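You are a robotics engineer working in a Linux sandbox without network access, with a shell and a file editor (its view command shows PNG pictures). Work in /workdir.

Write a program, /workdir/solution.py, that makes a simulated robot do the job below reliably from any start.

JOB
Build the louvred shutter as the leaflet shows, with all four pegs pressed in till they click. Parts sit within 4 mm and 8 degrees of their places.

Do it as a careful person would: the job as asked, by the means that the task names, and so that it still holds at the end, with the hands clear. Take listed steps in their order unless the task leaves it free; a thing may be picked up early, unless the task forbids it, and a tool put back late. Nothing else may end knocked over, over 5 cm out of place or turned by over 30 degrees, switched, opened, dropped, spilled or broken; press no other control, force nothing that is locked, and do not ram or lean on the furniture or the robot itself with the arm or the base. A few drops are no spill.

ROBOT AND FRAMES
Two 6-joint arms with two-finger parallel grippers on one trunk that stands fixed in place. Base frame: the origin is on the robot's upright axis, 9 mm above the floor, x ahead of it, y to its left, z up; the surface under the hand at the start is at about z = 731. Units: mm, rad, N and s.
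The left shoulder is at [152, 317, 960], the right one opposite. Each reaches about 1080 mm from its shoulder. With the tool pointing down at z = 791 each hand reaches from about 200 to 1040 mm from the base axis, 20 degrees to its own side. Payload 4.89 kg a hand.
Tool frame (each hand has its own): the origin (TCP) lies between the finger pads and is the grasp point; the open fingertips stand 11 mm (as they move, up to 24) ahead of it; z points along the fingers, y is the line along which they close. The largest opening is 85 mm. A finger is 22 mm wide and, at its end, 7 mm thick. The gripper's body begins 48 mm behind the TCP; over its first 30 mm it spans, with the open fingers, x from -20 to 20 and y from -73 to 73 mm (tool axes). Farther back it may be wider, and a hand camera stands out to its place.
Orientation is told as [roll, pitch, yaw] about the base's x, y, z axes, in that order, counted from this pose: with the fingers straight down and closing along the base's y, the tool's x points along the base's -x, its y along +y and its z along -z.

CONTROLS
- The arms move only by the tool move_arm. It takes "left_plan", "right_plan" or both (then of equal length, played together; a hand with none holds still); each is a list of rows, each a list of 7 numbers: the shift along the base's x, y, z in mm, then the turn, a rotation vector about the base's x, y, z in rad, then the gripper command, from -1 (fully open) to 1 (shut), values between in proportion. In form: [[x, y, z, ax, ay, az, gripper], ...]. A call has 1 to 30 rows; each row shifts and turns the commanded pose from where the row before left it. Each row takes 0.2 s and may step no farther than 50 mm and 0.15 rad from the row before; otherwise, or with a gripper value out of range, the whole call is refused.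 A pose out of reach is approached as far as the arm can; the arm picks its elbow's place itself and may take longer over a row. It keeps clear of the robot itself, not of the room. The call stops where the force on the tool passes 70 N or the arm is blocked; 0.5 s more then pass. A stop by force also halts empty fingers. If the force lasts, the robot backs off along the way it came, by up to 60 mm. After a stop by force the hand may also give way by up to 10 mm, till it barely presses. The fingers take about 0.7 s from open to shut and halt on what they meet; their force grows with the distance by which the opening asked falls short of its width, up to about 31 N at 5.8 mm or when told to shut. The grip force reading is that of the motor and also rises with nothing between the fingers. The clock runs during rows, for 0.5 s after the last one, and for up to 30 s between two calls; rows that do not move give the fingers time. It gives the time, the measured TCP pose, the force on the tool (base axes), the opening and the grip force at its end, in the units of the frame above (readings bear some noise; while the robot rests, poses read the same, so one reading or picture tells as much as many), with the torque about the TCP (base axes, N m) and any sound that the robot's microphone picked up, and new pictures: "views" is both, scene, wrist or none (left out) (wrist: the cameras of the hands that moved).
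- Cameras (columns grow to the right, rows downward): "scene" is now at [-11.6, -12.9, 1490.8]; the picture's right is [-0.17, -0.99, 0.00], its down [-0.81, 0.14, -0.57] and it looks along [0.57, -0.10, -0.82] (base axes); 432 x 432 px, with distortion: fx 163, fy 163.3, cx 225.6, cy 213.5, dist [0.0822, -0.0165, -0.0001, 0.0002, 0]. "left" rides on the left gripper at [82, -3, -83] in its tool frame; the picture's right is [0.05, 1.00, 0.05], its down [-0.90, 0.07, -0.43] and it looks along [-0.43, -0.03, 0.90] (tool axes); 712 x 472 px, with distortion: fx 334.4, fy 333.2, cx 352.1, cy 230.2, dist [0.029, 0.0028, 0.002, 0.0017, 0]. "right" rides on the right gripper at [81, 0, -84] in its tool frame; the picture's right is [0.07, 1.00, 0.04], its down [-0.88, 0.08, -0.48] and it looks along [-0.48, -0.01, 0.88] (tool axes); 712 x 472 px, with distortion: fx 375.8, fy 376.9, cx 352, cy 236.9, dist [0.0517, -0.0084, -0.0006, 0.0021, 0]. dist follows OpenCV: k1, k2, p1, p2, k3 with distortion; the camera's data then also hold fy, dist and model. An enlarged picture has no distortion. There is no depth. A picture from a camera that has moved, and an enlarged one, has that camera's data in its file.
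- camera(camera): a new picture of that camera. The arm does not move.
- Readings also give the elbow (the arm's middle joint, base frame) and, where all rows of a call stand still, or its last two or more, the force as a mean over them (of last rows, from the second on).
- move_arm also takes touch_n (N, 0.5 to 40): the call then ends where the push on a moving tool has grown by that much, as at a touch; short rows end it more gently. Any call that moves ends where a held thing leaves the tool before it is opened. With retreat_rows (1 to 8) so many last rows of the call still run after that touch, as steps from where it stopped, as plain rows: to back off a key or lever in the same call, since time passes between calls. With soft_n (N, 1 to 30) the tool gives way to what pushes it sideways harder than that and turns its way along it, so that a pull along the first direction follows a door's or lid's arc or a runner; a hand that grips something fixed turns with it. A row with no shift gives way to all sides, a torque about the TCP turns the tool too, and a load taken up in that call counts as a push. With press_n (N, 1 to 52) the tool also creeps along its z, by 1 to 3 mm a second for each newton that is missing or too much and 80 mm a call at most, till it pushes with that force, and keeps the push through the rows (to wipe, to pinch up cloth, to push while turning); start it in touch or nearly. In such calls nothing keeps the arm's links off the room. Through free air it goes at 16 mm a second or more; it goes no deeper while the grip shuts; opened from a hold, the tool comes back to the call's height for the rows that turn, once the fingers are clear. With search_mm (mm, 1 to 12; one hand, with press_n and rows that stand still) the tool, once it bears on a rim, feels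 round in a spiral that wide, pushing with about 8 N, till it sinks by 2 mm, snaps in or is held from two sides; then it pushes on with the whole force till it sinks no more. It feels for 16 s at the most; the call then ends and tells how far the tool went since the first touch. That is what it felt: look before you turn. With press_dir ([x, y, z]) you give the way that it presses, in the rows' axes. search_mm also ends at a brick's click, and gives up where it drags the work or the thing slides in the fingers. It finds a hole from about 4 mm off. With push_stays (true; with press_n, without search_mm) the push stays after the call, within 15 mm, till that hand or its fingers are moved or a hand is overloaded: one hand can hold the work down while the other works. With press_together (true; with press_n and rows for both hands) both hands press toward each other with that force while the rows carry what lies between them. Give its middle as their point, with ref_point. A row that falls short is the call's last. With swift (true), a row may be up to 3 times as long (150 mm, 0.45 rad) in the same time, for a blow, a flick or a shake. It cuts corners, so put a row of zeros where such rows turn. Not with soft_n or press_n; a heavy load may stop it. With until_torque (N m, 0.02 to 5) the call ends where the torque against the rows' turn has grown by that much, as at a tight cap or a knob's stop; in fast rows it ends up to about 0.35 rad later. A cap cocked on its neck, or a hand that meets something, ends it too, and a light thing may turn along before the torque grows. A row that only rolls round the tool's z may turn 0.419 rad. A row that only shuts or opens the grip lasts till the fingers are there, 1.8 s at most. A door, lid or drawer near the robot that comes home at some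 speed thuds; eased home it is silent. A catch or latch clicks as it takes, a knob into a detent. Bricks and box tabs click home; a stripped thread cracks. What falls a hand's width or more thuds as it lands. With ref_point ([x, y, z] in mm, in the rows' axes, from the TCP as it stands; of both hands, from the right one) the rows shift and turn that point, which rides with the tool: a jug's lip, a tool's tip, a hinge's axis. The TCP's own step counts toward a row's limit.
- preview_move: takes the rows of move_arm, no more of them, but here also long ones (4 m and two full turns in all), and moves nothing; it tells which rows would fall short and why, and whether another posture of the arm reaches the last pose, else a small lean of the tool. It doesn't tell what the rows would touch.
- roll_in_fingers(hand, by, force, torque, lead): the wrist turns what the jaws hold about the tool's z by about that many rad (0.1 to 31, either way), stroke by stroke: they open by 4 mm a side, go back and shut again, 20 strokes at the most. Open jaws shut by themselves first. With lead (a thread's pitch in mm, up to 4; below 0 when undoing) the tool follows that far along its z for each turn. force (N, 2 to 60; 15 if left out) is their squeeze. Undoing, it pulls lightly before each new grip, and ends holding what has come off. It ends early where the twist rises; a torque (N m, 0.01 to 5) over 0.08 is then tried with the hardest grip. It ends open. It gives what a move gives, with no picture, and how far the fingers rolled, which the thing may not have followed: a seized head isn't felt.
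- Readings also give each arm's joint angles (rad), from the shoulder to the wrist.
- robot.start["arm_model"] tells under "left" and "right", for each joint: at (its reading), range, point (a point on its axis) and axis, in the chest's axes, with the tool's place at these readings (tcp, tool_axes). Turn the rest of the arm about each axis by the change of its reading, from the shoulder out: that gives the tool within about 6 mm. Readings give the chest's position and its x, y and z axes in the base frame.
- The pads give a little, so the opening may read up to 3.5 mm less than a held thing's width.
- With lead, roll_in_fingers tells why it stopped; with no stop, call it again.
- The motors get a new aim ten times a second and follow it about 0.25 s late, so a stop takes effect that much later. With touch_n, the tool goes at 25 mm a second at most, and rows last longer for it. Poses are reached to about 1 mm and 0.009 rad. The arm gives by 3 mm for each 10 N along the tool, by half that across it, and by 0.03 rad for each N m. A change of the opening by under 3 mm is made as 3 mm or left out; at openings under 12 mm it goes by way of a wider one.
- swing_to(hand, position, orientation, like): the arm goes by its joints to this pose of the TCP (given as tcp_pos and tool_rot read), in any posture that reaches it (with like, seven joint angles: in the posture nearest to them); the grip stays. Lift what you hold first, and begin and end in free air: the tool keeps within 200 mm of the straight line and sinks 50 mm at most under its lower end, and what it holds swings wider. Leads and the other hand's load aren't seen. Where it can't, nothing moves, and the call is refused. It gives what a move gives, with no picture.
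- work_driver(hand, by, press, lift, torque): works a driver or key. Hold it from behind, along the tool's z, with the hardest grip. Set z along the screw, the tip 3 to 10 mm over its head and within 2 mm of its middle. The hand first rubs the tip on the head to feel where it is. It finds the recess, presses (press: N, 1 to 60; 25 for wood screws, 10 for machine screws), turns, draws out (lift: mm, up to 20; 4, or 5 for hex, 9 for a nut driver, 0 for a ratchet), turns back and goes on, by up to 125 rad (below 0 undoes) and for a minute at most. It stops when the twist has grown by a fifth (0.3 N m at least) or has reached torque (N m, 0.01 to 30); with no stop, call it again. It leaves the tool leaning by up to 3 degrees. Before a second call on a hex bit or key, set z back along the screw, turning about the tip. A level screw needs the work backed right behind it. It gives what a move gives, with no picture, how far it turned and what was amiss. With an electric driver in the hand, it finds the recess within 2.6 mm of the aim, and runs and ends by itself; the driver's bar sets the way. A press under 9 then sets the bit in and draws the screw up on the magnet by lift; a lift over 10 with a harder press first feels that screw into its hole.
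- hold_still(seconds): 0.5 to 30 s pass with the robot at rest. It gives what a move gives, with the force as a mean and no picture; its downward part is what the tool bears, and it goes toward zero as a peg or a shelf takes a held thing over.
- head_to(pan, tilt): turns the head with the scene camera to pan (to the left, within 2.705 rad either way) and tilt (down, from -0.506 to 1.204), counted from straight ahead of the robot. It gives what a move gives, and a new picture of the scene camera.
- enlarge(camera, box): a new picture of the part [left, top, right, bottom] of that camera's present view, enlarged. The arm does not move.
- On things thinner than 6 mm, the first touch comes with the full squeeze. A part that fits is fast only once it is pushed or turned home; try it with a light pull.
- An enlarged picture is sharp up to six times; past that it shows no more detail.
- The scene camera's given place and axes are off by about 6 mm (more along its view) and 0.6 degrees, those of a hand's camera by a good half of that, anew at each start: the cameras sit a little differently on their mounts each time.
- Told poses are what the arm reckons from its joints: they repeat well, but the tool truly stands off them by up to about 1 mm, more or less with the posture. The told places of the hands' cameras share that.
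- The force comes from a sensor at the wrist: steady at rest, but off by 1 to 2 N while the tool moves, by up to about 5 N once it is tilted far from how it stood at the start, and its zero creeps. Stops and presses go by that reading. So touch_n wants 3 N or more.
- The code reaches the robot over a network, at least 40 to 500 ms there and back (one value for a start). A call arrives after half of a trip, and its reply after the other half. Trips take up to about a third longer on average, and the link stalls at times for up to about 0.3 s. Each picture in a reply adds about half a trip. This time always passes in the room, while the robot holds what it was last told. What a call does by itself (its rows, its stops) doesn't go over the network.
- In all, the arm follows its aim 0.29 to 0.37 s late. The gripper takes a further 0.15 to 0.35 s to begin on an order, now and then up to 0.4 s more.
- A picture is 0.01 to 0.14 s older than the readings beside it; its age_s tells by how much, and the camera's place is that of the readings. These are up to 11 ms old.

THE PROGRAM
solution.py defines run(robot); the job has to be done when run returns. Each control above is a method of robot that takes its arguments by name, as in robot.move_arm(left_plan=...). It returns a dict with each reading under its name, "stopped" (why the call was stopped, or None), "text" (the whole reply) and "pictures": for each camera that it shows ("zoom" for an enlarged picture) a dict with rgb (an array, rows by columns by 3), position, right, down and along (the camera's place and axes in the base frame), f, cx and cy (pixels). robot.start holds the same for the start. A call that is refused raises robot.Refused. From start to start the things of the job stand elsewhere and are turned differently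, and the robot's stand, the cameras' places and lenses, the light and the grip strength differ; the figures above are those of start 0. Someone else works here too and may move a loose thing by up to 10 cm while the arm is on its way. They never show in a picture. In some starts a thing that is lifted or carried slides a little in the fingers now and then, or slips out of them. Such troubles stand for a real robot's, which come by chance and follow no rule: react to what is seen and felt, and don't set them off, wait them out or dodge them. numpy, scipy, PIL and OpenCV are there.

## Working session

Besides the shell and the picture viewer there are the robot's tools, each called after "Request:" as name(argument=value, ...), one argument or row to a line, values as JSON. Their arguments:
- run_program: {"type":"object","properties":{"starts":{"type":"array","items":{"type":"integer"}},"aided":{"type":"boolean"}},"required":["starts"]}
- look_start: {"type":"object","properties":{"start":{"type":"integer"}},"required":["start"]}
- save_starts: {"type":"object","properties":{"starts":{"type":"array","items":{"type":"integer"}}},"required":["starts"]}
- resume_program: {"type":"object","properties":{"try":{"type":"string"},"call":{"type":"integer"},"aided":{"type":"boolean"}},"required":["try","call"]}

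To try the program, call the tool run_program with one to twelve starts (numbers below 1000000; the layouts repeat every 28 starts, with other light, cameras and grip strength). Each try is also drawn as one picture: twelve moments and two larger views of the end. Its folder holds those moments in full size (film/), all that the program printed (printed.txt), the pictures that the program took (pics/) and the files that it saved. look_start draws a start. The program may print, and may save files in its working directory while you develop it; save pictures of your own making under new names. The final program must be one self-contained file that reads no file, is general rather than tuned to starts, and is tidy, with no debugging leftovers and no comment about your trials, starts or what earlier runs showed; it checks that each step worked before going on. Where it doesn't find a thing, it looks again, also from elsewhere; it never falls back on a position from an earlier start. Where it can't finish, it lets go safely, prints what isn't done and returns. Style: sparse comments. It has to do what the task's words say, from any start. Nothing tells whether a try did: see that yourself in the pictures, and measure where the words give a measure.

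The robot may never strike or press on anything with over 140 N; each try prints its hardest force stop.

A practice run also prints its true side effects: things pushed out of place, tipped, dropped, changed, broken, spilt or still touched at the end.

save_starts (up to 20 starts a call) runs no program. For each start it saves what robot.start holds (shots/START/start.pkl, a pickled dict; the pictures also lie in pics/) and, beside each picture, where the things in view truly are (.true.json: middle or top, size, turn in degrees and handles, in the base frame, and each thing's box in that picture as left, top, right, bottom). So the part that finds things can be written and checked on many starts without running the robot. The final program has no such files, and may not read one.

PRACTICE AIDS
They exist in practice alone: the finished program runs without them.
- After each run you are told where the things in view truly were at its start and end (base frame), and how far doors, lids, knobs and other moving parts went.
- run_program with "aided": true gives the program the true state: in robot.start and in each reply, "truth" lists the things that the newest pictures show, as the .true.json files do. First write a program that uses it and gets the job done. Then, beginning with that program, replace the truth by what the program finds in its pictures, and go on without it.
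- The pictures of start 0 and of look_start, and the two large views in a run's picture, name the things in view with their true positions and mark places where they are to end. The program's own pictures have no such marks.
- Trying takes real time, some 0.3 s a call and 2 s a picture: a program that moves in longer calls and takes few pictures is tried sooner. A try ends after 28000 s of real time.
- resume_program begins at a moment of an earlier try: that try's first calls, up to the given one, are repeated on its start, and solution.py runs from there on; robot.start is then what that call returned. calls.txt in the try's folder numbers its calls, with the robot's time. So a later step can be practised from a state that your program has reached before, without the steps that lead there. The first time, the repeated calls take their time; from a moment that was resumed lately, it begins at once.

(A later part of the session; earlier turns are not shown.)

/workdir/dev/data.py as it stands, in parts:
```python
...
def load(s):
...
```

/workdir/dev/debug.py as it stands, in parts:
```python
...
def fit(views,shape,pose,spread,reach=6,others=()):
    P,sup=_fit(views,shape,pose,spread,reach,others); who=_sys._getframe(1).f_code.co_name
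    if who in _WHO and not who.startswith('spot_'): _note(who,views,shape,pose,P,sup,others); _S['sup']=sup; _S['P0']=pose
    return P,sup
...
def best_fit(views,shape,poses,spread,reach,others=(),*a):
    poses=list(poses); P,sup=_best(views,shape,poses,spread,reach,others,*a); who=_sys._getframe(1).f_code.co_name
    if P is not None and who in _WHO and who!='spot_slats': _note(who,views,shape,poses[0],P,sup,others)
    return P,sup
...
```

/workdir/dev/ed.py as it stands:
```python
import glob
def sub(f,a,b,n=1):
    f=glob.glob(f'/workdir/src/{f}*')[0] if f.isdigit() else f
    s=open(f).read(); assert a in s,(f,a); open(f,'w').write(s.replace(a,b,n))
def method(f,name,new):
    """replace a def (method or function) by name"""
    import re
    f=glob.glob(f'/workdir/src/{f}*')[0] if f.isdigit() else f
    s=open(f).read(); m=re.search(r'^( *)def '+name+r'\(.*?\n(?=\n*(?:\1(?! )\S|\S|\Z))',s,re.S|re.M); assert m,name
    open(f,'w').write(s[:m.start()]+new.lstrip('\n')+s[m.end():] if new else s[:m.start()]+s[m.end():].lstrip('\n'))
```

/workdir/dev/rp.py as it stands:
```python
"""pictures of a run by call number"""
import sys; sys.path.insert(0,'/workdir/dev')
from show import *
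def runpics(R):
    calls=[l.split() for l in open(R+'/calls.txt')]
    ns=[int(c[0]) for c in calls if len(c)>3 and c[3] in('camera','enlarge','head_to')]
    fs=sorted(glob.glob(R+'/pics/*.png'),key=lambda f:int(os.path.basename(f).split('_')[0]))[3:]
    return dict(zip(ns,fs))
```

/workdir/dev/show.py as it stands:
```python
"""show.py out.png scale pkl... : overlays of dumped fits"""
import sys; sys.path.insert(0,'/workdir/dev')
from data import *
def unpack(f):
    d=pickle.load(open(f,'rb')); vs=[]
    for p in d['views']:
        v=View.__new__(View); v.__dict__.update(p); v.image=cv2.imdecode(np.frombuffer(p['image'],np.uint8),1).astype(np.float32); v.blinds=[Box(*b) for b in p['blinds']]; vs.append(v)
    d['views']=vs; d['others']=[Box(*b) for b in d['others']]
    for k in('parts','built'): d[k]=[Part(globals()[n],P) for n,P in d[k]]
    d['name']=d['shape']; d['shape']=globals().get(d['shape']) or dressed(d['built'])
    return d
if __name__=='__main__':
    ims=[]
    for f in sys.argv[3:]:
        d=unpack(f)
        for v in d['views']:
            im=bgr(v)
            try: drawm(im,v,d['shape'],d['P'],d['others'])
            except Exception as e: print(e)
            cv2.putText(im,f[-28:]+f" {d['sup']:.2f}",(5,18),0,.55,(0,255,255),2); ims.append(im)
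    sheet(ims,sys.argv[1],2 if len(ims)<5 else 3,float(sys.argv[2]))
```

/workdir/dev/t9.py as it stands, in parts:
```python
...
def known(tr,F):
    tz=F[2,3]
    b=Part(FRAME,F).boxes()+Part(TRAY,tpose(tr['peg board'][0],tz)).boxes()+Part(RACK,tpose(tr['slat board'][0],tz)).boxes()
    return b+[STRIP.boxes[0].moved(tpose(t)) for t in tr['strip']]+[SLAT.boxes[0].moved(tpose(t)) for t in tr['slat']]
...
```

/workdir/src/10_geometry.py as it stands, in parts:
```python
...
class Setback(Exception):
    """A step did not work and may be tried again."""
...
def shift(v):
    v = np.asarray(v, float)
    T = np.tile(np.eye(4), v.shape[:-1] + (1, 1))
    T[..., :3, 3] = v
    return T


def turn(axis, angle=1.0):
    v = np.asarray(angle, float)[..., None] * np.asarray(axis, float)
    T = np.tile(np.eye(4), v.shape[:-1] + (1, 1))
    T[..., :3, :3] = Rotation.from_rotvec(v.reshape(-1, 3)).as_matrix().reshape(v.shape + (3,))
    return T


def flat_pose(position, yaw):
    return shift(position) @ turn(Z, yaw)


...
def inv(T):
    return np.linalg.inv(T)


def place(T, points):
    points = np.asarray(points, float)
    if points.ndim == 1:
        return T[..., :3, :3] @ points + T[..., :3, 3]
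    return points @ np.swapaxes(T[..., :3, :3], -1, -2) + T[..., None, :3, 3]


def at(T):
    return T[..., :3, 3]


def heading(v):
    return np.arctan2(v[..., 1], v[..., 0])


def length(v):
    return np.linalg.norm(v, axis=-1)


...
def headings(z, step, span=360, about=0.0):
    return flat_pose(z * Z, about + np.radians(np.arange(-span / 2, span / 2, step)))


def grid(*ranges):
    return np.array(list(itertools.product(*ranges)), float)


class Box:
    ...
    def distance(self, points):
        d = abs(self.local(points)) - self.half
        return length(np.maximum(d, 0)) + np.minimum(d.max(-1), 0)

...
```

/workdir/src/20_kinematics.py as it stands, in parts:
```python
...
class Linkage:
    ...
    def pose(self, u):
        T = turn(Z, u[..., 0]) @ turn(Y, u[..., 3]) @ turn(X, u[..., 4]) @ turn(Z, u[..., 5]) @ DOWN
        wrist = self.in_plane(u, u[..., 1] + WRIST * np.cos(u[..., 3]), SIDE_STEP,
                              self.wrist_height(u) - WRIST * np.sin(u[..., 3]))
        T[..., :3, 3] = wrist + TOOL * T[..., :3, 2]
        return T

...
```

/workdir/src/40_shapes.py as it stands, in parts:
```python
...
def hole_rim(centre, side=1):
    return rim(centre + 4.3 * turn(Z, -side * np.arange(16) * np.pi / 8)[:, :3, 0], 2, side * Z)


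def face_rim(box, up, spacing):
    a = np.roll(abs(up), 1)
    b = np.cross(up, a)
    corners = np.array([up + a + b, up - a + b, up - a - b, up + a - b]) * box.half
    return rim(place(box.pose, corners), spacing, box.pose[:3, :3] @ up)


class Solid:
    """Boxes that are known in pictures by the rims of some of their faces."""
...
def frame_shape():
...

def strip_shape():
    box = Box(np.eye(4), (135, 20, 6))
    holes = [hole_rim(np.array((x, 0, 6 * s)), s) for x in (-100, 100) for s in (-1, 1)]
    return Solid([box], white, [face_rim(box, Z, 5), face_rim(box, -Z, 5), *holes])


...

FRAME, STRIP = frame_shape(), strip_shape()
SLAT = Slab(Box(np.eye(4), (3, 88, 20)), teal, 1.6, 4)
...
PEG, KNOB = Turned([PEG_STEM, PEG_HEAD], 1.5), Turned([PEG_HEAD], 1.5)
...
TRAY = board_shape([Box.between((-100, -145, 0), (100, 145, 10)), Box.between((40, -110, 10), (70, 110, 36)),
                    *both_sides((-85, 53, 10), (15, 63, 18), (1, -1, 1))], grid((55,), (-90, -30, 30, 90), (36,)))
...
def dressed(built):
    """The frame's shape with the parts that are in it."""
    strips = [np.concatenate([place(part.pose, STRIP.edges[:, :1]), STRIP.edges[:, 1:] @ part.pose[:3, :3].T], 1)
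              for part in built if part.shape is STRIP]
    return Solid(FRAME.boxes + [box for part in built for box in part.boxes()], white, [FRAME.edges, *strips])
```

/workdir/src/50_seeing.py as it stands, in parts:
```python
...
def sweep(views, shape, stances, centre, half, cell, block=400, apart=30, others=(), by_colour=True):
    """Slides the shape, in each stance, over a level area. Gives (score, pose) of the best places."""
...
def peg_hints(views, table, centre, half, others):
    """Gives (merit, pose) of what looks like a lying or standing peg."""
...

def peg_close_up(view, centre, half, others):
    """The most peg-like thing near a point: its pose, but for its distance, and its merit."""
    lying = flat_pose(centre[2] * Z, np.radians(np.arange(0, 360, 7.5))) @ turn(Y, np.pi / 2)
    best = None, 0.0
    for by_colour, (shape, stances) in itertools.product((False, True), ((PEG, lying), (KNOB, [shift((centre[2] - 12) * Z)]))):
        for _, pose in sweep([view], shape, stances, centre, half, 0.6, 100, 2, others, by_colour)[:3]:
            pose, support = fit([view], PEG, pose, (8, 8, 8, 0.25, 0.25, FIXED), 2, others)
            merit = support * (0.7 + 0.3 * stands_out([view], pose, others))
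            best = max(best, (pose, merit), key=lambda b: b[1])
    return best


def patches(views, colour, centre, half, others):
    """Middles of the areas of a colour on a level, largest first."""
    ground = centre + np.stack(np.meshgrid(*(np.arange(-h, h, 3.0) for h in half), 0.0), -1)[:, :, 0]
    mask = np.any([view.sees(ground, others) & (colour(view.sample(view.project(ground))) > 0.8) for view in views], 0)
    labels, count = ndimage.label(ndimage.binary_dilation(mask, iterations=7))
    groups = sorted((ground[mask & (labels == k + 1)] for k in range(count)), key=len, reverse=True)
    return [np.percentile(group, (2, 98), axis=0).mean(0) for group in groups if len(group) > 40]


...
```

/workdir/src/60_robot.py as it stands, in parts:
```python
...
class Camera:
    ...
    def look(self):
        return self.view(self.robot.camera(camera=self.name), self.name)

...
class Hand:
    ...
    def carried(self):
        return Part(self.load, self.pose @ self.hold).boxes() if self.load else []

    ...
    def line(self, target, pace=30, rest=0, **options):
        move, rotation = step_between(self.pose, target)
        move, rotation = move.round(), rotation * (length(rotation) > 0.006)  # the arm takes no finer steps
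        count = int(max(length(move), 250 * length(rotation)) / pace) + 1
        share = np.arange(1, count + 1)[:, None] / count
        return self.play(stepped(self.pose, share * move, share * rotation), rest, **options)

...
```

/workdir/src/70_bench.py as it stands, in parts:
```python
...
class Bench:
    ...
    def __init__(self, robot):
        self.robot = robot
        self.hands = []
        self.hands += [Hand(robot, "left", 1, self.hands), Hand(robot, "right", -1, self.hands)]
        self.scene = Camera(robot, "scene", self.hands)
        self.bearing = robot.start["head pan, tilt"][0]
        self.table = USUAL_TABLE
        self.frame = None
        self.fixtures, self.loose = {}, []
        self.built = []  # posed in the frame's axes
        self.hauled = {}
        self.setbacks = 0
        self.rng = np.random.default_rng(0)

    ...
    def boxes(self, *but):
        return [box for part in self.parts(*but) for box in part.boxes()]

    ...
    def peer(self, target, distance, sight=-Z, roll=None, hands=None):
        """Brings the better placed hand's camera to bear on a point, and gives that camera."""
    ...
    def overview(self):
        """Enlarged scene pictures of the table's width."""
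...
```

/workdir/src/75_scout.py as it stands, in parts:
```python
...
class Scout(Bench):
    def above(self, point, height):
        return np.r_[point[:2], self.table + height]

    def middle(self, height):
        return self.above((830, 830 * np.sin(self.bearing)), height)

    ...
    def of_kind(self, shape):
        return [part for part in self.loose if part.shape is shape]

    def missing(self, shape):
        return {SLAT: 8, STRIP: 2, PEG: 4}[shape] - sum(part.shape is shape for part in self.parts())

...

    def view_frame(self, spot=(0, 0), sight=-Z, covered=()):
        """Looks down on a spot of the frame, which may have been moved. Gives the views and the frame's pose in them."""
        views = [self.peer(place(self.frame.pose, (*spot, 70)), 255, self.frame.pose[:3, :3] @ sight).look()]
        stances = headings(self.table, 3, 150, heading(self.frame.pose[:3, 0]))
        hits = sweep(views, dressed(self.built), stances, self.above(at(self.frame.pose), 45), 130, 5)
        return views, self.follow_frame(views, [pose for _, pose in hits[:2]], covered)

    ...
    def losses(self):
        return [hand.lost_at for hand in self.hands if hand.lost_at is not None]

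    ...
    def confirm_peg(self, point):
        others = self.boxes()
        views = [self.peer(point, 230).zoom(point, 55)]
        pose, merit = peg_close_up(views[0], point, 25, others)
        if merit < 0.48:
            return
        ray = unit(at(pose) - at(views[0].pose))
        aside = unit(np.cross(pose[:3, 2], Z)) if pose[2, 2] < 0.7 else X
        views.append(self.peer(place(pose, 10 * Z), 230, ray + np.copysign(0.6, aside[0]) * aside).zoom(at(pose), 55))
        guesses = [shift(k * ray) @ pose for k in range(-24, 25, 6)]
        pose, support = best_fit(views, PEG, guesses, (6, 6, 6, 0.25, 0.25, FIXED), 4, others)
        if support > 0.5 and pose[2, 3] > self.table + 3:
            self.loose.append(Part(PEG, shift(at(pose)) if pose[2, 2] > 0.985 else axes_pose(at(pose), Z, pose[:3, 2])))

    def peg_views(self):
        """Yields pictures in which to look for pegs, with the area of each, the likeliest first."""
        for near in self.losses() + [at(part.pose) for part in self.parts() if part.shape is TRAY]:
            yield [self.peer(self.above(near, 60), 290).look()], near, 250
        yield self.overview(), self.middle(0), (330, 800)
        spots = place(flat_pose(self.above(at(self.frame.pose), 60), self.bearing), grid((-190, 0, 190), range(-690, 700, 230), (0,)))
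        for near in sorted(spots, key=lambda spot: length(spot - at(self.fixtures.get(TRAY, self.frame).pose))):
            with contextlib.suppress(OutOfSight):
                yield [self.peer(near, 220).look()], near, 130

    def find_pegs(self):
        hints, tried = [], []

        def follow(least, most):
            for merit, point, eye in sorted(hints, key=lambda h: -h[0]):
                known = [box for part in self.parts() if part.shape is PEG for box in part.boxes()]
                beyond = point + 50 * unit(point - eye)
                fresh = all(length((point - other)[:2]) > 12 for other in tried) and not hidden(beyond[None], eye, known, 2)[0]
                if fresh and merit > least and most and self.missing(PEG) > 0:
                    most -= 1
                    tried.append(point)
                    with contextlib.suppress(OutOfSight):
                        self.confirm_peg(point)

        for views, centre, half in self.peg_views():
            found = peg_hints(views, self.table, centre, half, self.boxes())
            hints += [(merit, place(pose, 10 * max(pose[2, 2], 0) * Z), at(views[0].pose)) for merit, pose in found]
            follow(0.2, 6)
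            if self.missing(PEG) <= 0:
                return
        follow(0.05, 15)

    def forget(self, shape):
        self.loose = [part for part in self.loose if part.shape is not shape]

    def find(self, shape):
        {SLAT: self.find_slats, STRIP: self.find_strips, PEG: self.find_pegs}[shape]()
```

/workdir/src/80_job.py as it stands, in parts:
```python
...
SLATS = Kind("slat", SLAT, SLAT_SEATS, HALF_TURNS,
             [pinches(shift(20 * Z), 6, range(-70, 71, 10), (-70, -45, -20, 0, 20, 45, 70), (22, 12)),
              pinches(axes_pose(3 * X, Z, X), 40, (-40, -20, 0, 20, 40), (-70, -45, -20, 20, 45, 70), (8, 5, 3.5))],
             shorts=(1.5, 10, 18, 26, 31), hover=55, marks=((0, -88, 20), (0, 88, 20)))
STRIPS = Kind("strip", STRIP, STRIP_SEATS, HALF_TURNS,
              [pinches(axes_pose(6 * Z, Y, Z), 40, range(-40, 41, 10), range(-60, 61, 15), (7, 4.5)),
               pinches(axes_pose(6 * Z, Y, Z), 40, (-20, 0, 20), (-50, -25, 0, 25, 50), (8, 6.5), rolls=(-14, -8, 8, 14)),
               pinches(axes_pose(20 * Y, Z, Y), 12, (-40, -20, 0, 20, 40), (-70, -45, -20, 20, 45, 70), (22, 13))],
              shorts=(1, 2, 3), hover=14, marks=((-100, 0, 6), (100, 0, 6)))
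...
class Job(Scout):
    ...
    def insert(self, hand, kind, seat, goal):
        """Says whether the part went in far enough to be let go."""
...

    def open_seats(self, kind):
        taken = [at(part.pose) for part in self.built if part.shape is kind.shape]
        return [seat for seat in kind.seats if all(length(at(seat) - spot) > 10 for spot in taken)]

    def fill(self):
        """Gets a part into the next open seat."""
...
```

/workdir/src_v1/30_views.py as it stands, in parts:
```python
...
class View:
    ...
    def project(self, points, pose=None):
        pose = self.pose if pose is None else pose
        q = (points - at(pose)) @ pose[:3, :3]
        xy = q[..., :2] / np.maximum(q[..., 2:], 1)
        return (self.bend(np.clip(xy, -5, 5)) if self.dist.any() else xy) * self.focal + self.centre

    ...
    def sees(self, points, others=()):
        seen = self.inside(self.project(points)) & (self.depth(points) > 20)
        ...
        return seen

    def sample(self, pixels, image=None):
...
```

View /workdir/v/a.png

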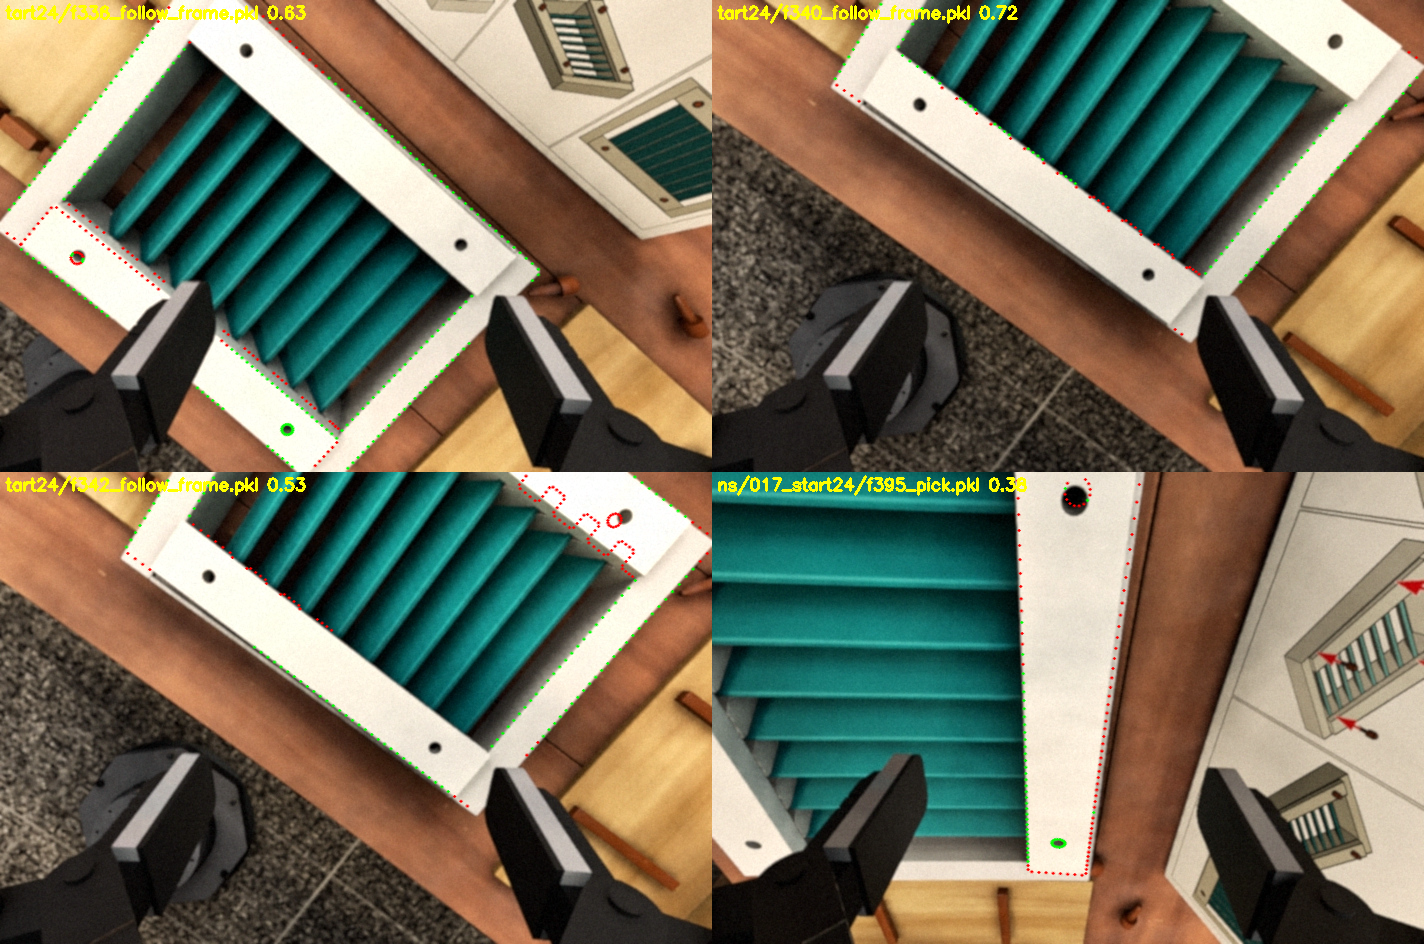

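```bash
cd /workdir && export OMP_NUM_THREADS=1 OPENBLAS_NUM_THREADS=1 && rm -rf src_v2 && cp -r src src_v2 && sed -n '3,30p;54,62p;158,168p' runs/017_start24/log.txt | cut -c1-150 | grep -v "  !"; R=runs/017_start24; python dev/show.py v/a.png 0.7 $R/f044_pick.pkl $R/f096_pick.pkl $R/f150_pick.pkl runs/017_start6/f161_pick.pkl runs/017_start15/f043_pick.pkl $R/f243_sitting.pkl
```

```text
[42 85s r123] plan_pick left [727.2 437.4 769. ] grasp 116 [  0.  -20.7  23.8] w6 tilt 10 cam [-1.  -0.2 -0.2]
[44 97s r132]   fit pick SLAT 0.85 d [-0.   7.9 -0.1] r[-0.   0.3  0. ] true [ 0.5 -7.2  1.1]
[46 103s r136] feel left [0.4 0.7 0.8] F[-0.2  0.6  0.5]
[47 104s r139] jaws left 0 -> 6.1 at [714.3 433.8 791.8] tilt 10 cam [-1.  -0.2 -0.2]
[49 107s r143]   fit check_hold SLAT 0.73 d [-1.4 -0.2 -0.1] r[-0.1  1.3  0.3] true [ 0.3 -6.7  2.1]
[51 111s r151]   fit check_hold SLAT 0.64 d [-0.2 -1.1 -0.2] r[0.1 0.4 0.1] true [ 0.6 -5.   1.7]
[51 111s r151]   fit follow_frame WORK 0.81 d [-0.   0.9  1. ] r[-0.   0.  -0.1] 
[53 115s r156] feel left [-0.3  2.2 -3.8] F[ 0.2  0.3 -0.6] load [-77.7   2.8  64.9]
[53 115s r156] SETBACK bring the slat did not go in
[56 121s r167]   fit follow_frame WORK 0.72 d [ 0.5 -0.8  1.1] r[-0.   0.1  0.1] 
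[57 121s r169]   fit check_hold SLAT 0.80 d [ 0.2 -1.6 -0.2] r[ 0.2 -0.2  0.1] true [ 1.  -3.2  2. ]
[59 128s r180]   fit measure_hold SLAT 0.80 d [  0.3 -15.7  -0.9] r[-18.4  -0.6  -0.5] true [1.7 0.8 0.7]
[59 128s r180]   fit measure_hold SLAT 0.86 d [-0.  -0.1  0. ] r[0. 0. 0.] true [1.8 0.9 0.7]
[62 140s r195]   fit check_hold SLAT 0.31 d [-0.1 -0.1 -0. ] r[0.2 0.5 0. ] true [ 1.1 -0.5 -0.6]
[64 146s r206]   fit measure_hold SLAT 0.43 d [ -0.  -11.2  -5.4] r[-16.8   0.7  -0.5] true [ 1.  -0.8  2.3]
[64 146s r206]   fit measure_hold SLAT 0.34 d [-0.   0.1  0. ] r[0.  0.2 0. ] true [ 1.  -0.9  2.3]
[65 153s r214]   fit follow_frame WORK 0.85 d [-0.1  0.6  1.3] r[ 0.   0.1 -0.1] 
[67 156s r218] feel left [0.4 0.5 0.2] F[0.6 0.5 2.1] load [-79.5   2.5  61.3]
[68 157s r221] feel left [-0.7  0.2  0.4] F[0.6 0.5 0.5] load [-79.6  -0.5  61.1]
[69 159s r225] feel left [ 0.2 -0.1 -0. ] F[0.5 0.3 0.5] load [-84.2  -0.6  56. ]
[70 162s r230] feel left [-0.5 -0.3 -0.4] F[ 0.  -0.5 -0.5] load [-104.8    0.7   26.8]
[71 162s r232]   fit check_hold SLAT 0.70 d [-0.4 -0.  -0.2] r[-0.1 -0.4  0.1] true [ 0.9 -1.1  3.2]
[72 164s r234] jaws left 13 -> 12.8 at [772.5 124.1 785.6] tilt 35 cam [-1.  -0.1 -0.2]
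[75 169s r240]   fit follow_frame WORK 0.72 d [ 0.  -0.   1.3] r[0.  0.1 0. ] 
[75 169s r240]   fit sitting SLAT 0.97 d [-0.1  0.  -0.8] r[ 0.1  0.3 -0. ] true [-0.   0.3 -0.1]
[75 169s r240] fill DONE 1
[75 169s r244] plan_pick left [720.5 473.  769. ] grasp 116 [  0.  -20.7  23.8] w6 tilt 10 cam [-1.  -0.2 -0.2]
[106 236s r340] feel left [-0.7 -0.1 -0.2] F[2.6 1.5 5.6] load [-19.9  -0.5  61.5]
[107 238s r344] feel left [ 0.2 -0.2 -0.2] F[ 2.8 -0.2  5.7] load [-24.2  -0.5  55.8]
[108 241s r352] feel left [ -1.6   9.2 -13.5] F[1.5 0.4 2.3] load [-35.2  -0.2  39.6]
[109 241s r353]   fit check_hold SLAT 0.47 d [ 0.  -0.8  0.2] r[-0.2 -3.4 -0.1] true [-0.3 -5.2  0.1]
[109 241s r353] unseen peer no view of the place
[110 241s r357]   fit measure_hold SLAT 0.72 d [  0.6 -19.   -1.8] r[-35.3  -0.3   0.9] true [-1.1  1.6  1.4]
[110 241s r357]   fit measure_hold SLAT 0.57 d [0.2 0.7 0.4] r[-0.1  0.  -0.1] true [-1.3  0.9  1.1]
[110 241s r357] SETBACK bring the slat did not go in
[233 520s r754]   fit check_hold SLAT 0.70 d [ 0.6 -0.4  0.3] r[-0.2 -1.1 -0.1] true [ 2.8 -1.2  0.7]
[233 520s r754]   fit follow_frame WORK 0.63 d [-0.   1.3  1. ] r[ 0.  -0.  -0.3] 
[235 524s r759] feel left [-0.   0.7 -0. ] F[0.9 0.4 0.1] load [130.5   2.8  61.2]
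[236 525s r762] feel left [-0.5 -0.9  0.2] F[1.  0.5 0.3] load [129.1  -0.5  61.1]
[237 527s r767] feel left [ 0.5  0.7 -1. ] F[-0.4 -0.7  2.8] load [126.6  -0.9  56.7]
[238 529s r771] feel left [ 0.2  0.2 -0.8] F[0.2 0.3 3.9] load [122.4  -0.2  50.9]
[239 529s r773]   fit check_hold SLAT 0.74 d [ 1.2 -0.7 -0.6] r[ 0.5 -1.6 -0.3] true [1.2 0.9 4.7]
[240 531s r777] jaws left 13 -> 12.8 at [ 797.2 -106.6  815. ] tilt 54 cam [-0.8  0.3 -0.6]
[243 536s r784]   fit follow_frame WORK 0.73 d [ 0.6 -1.3  0.9] r[-0.   0.1  0.2] 
[243 536s r784]   fit sitting SLAT 0.02 d [ 0.  -0.   2.9] r[-1.  0.  0.] true [-2.1  1.8 17.6]
[243 536s r784] SETBACK fill the slat does not sit in its place
```

View /workdir/v/a.png

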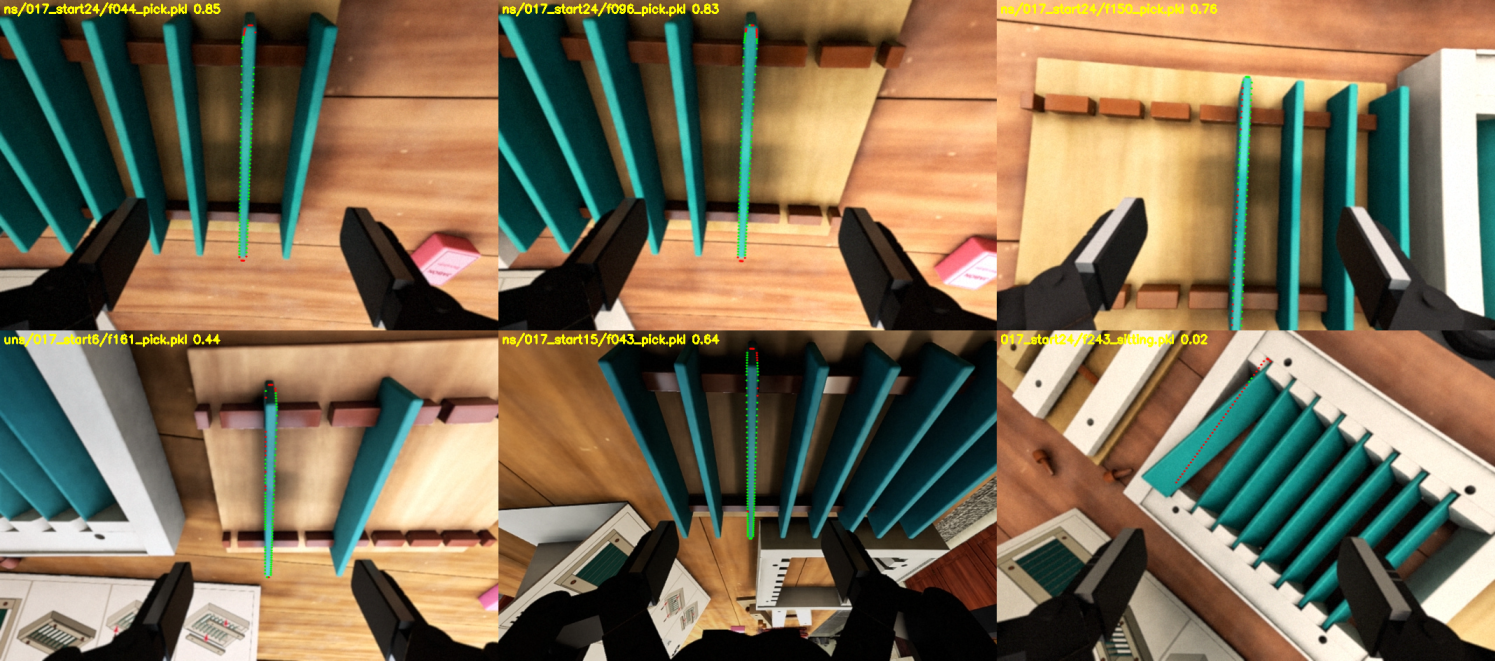

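```bash
cd /workdir && export OMP_NUM_THREADS=1 OPENBLAS_NUM_THREADS=1 && python - <<'E'
import sys; sys.path.insert(0,'dev')
from ed import *
method('40','strip_shape','''
def strip_shapes():
    """A strip, and one that lies on the frame, where it is white on white but for its holes."""
    box = Box(np.eye(4), (135, 20, 6))
    holes = [hole_rim(np.array((x, 0, 6 * s)), s) for x in (-100, 100) for s in (-1, 1)]
    return Solid([box], white, [face_rim(box, Z, 5), face_rim(box, -Z, 5), *holes]), Solid([box], white, holes[1::2])
''')
sub('40','FRAME, STRIP = frame_shape(), strip_shape()','FRAME = frame_shape()\nSTRIP, LAID_STRIP = strip_shapes()')
sub('40','place(part.pose, STRIP.edges[:, :1]), STRIP.edges[:, 1:] @','place(part.pose, LAID_STRIP.edges[:, :1]), LAID_STRIP.edges[:, 1:] @')
E
cd dev; cat > t17.py <<'E'
from rp import *
import re
from multiprocessing import Pool
def one(f):
    d=pickle.load(open(f,'rb'))
    if all(h[2] is None for h in d['hands']) or 'start8/' in f and len(d['built'])>=8: return
    d=unpack(f); n=len(d['built']); kind='slat' if n<8 else 'strip' if n<10 else 'peg'
    if d['views'][0].pose[2,3]-d['table']>290 or kind=='slat' and n not in(0,4,7): return
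    rng=np.random.default_rng(n); sp=(1.5,1.5,1,.002,.002,.01)
    P,s=fit(d['views'],d['shape'],d['pose'],sp,3,d['others'])
    neg=[fit(d['views'],d['shape'],d['pose']@shift(turn(Z,rng.uniform(0,7))[:3,0]*rng.uniform(6,100)),sp,3,d['others'])[1] for _ in range(6)]
    return kind,s,length(at(inv(d['pose'])@P)[:2]),neg,f[14:-17]
if __name__=='__main__':
    R=[r for r in Pool(2).map(one,sorted(glob.glob('runs/017*/f*_follow_frame.pkl'))) if r]
    for k in('slat','strip','peg'):
        r=sorted([x for x in R if x[0]==k],key=lambda x:x[1])
        print(k,len(r),[(round(x[1],2),round(x[2],1),x[4]) for x in r[:6]],'maxd',[(round(x[1],2),round(x[2],1),x[4]) for x in sorted(r,key=lambda x:-x[2])[:3]],'neg',np.percentile([x[3] for x in r],(50,90,97,100)))
E
python t17.py | sed 's/np.float64//g'
```

```text
slat 38 [((0.63), (1.1), '24/f233'), ((0.68), (0.5), '1/f186'), ((0.71), (0.6), '14/f050'), ((0.72), (0.7), '6/f127'), ((0.73), (0.6), '6/f187'), ((0.73), (0.5), '1/f129')] maxd [((0.63), (1.1), '24/f233'), ((0.85), (1.0), '18/f065'), ((0.87), (1.0), '65/f226')] neg [0.08 0.4  0.79 0.9 ]
strip 30 [((0.27), (0.9), '14/f249'), ((0.28), (1.2), '14/f291'), ((0.5), (1.3), '14/f264'), ((0.65), (1.6), '24/f327'), ((0.65), (0.7), '15/f311'), ((0.69), (0.7), '13/f280')] maxd [((0.85), (4.7), '24/f383'), ((0.78), (2.4), '15/f278'), ((0.74), (1.8), '24/f443')] neg [0.09 0.34 0.43 0.64]
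peg 37 [((0.58), (1.9), '16/f335'), ((0.59), (0.5), '16/f300'), ((0.61), (0.4), '18/f488'), ((0.63), (0.7), '16/f359'), ((0.64), (1.0), '65/f389'), ((0.66), (1.1), '14/f552')] maxd [((0.58), (1.9), '16/f335'), ((0.68), (1.9), '18/f441'), ((0.83), (1.8), '18/f464')] neg [0.05 0.42 0.58 0.9 ]
```

```bash
cd /workdir && export OMP_NUM_THREADS=1 OPENBLAS_NUM_THREADS=1 && python - <<'E'
import sys; sys.path.insert(0,'dev')
from ed import *
# --- seeing
sub('50','''def peg_close_up(''','''def level_grid(centre, half, cell):
    return centre + np.stack(np.meshgrid(*(np.arange(-h, h, cell) for h in np.ones(2) * half), 0.0), -1)[:, :, 0]


def specks(view, centre, half, others):
    """Gives (merit, point) of small things that stand out from a level, whatever their colour. Grain and seams don't."""
    ends = (14 * turn(Z, np.arange(12) * np.pi / 12)[:, :2, 0]).round().astype(int)
    strokes = [cv2.line(np.zeros((29, 29), np.uint8), (14 + end).tolist(), (14 - end).tolist(), 1) for end in ends]

    def jutting(values):
        return np.min([cv2.morphologyEx(values, cv2.MORPH_TOPHAT, stroke) for stroke in strokes], 0)

    ground = level_grid(centre, half, 2)
    shade = cv2.GaussianBlur(np.log(view.sample(view.project(ground)) + 20), None, 0.8)
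    merit = jutting(cv2.GaussianBlur(np.minimum(length(jutting(shade) + jutting(-shade)), 0.5), None, 3))
    peaks = (merit == ndimage.maximum_filter(merit, 15)) & (merit > 0.14) & view.sees(ground, others)
    return list(zip(merit[peaks], ground[peaks]))


def peg_close_up(''')
sub('50','''    ground = centre + np.stack(np.meshgrid(*(np.arange(-h, h, 3.0) for h in half), 0.0), -1)[:, :, 0]
''','''    ground = level_grid(centre, half, 3)
''')
# --- scout
method('75','follow_frame','''
    def fit_frame(self, views, guesses, play, covered=()):
        others = self.boxes(self.frame, *self.built) + [box for hand in self.hands for box in hand.carried()] + list(covered)
        return best_fit(views, dressed(self.built), guesses, (play, play, 1, 0.002, 0.002, play / 150), 2 * play, others)
''')
method('75','view_frame','''
    def view_frame(self, spot=0, distance=290, sight=-Z, hands=None):
        """Looks down on the frame, which may have been moved. Gives the views and the frame's pose in them."""
        thought = self.frame.pose
        views = [self.peer(place(thought, (spot, 0, 70)), distance, thought[:3, :3] @ sight, hands=hands).look()]
        covered = [STRIP.boxes[0].moved(thought @ seat) for seat in self.open_seats(STRIPS) if not self.open_seats(SLATS)]
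        pose, support = self.fit_frame(views, [thought], 3, covered)
        if support < 0.8:
            hits = sweep(views, dressed(self.built), headings(self.table, 3, 150, heading(thought[:3, 0])), self.above(at(thought), 45), 130, 5)
            guesses = [hit @ shift(x * X) for _, hit in hits[:2] for x in (0, -30, 30, -60, 60)]
            moved = self.fit_frame(views, guesses, 3, covered)
            pose, support = moved if moved[1] > support + 0.06 else (pose, support)
        if support < 0.45:
            raise Setback("the frame is not where it was")
        self.frame.pose = flat_pose(self.above(at(pose), 0), heading(pose[:3, 0]))
        return views, pose

    def check_frame(self, views):
        """The frame's pose as a laden hand's views have it. They show little of it, so they only refine what is known."""
        pose, support = self.fit_frame(views, [self.frame.pose], 1.5)
        if support > 0.52 and length(at(pose) - at(self.frame.pose)) < 3:
            return pose
        if not self.setbacks:
            raise Setback("the frame does not show where it was")
        return self.frame.pose
''')
sub('75','''    def missing(self, shape):''','''    def open_seats(self, kind):
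        taken = [at(part.pose) for part in self.built if part.shape is kind.shape]
        return [seat for seat in kind.seats if all(length(at(seat) - spot) > 10 for spot in taken)]

    def missing(self, shape):''')
method('80','open_seats','')
sub('75','if merit < 0.48:','if merit < 0.4:')
sub('75','range(-24, 25, 6)]','range(-36, 49, 6)]')
sub('75','if support > 0.5 and pose[2, 3] > self.table + 3:','if support > 0.48 and pose[2, 3] > self.table + 3 and all(box.distance(place(pose, 11 * Z)) > 3 for box in others):')
sub('75','''            found = peg_hints(views, self.table, centre, half, self.boxes())
            hints += [(merit, place(pose, 10 * max(pose[2, 2], 0) * Z), at(views[0].pose)) for merit, pose in found]
''','''            eye, others = at(views[0].pose), self.boxes()
            hints += [(merit, place(pose, 10 * max(pose[2, 2], 0) * Z), eye) for merit, pose in peg_hints(views, self.table, centre, half, others)]
            hints += [(0.8 * merit / (1 + (length(point - home) / 450) ** 4), point, eye)
                      for view in views for merit, point in specks(view, self.above(centre, 12), half, others)]
''')
sub('75','''        hints, tried = [], []
''','''        home, hints, tried = at(self.fixtures.get(TRAY, self.frame).pose), [], []
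''')
sub('75','in self.peg_views():','in self.peg_views(home):')
method('75','peg_views','''
    def peg_views(self, home):
        """Yields pictures in which to look for pegs, with the area of each, the likeliest first."""
        for near in *self.losses(), home:
            with contextlib.suppress(OutOfSight):
                yield [self.peer(self.above(near, 60), 290).look()], near, 250
        yield self.overview(), self.middle(0), (330, 800)
        spots = place(flat_pose(self.above(at(self.frame.pose), 60), self.bearing), grid((-190, 0, 190), range(-690, 700, 230), (0,)))
        for near in sorted(spots, key=lambda spot: length(spot - home)):
            with contextlib.suppress(OutOfSight):
                yield [self.peer(near, 220).look()], near, 160
''')
sub('75','follow(0.05, 15)','follow(0.05, 25)')
sub('75','''        for views, centre, half in self.peg_views(home):''','''        hints += [(1, at(part.pose), at(part.pose) + Z) for part in self.doubted if part.shape is PEG]
        for views, centre, half in self.peg_views(home):''')
method('75','forget','''
    def forget(self, shape):
        self.doubted = self.of_kind(shape) or self.doubted
        self.loose = [part for part in self.loose if part.shape is not shape]
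''')
sub('70','self.fixtures, self.loose = {}, []','self.fixtures, self.loose, self.doubted = {}, [], []')
E
grep -n "def find_pegs" -A28 src/75_scout.py; grep -n "PEGS\|KINDS" src/7*.py
```

```text
222:    def find_pegs(self):
223-        home, hints, tried = at(self.fixtures.get(TRAY, self.frame).pose), [], []
224-
225-        def follow(least, most):
226-            for merit, point, eye in sorted(hints, key=lambda h: -h[0]):
227-                known = [box for part in self.parts() if part.shape is PEG for box in part.boxes()]
228-                beyond = point + 50 * unit(point - eye)
229-                fresh = all(length((point - other)[:2]) > 12 for other in tried) and not hidden(beyond[None], eye, known, 2)[0]
230-                if fresh and merit > least and most and self.missing(PEG) > 0:
231-                    most -= 1
232-                    tried.append(point)
233-                    with contextlib.suppress(OutOfSight):
234-                        self.confirm_peg(point)
235-
236-        hints += [(1, at(part.pose), at(part.pose) + Z) for part in self.doubted if part.shape is PEG]
237-        for views, centre, half in self.peg_views(home):
238-            eye, others = at(views[0].pose), self.boxes()
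239-            hints += [(merit, place(pose, 10 * max(pose[2, 2], 0) * Z), eye) for merit, pose in peg_hints(views, self.table, centre, half, others)]
240-            hints += [(0.8 * merit / (1 + (length(point - home) / 450) ** 4), point, eye)
241-                      for view in views for merit, point in specks(view, self.above(centre, 12), half, others)]
242-            follow(0.2, 6)
243-            if self.missing(PEG) <= 0:
244-                return
245-        follow(0.05, 25)
246-
247-    def forget(self, shape):
248-        self.doubted = self.of_kind(shape) or self.doubted
249-        self.loose = [part for part in self.loose if part.shape is not shape]
250-
```

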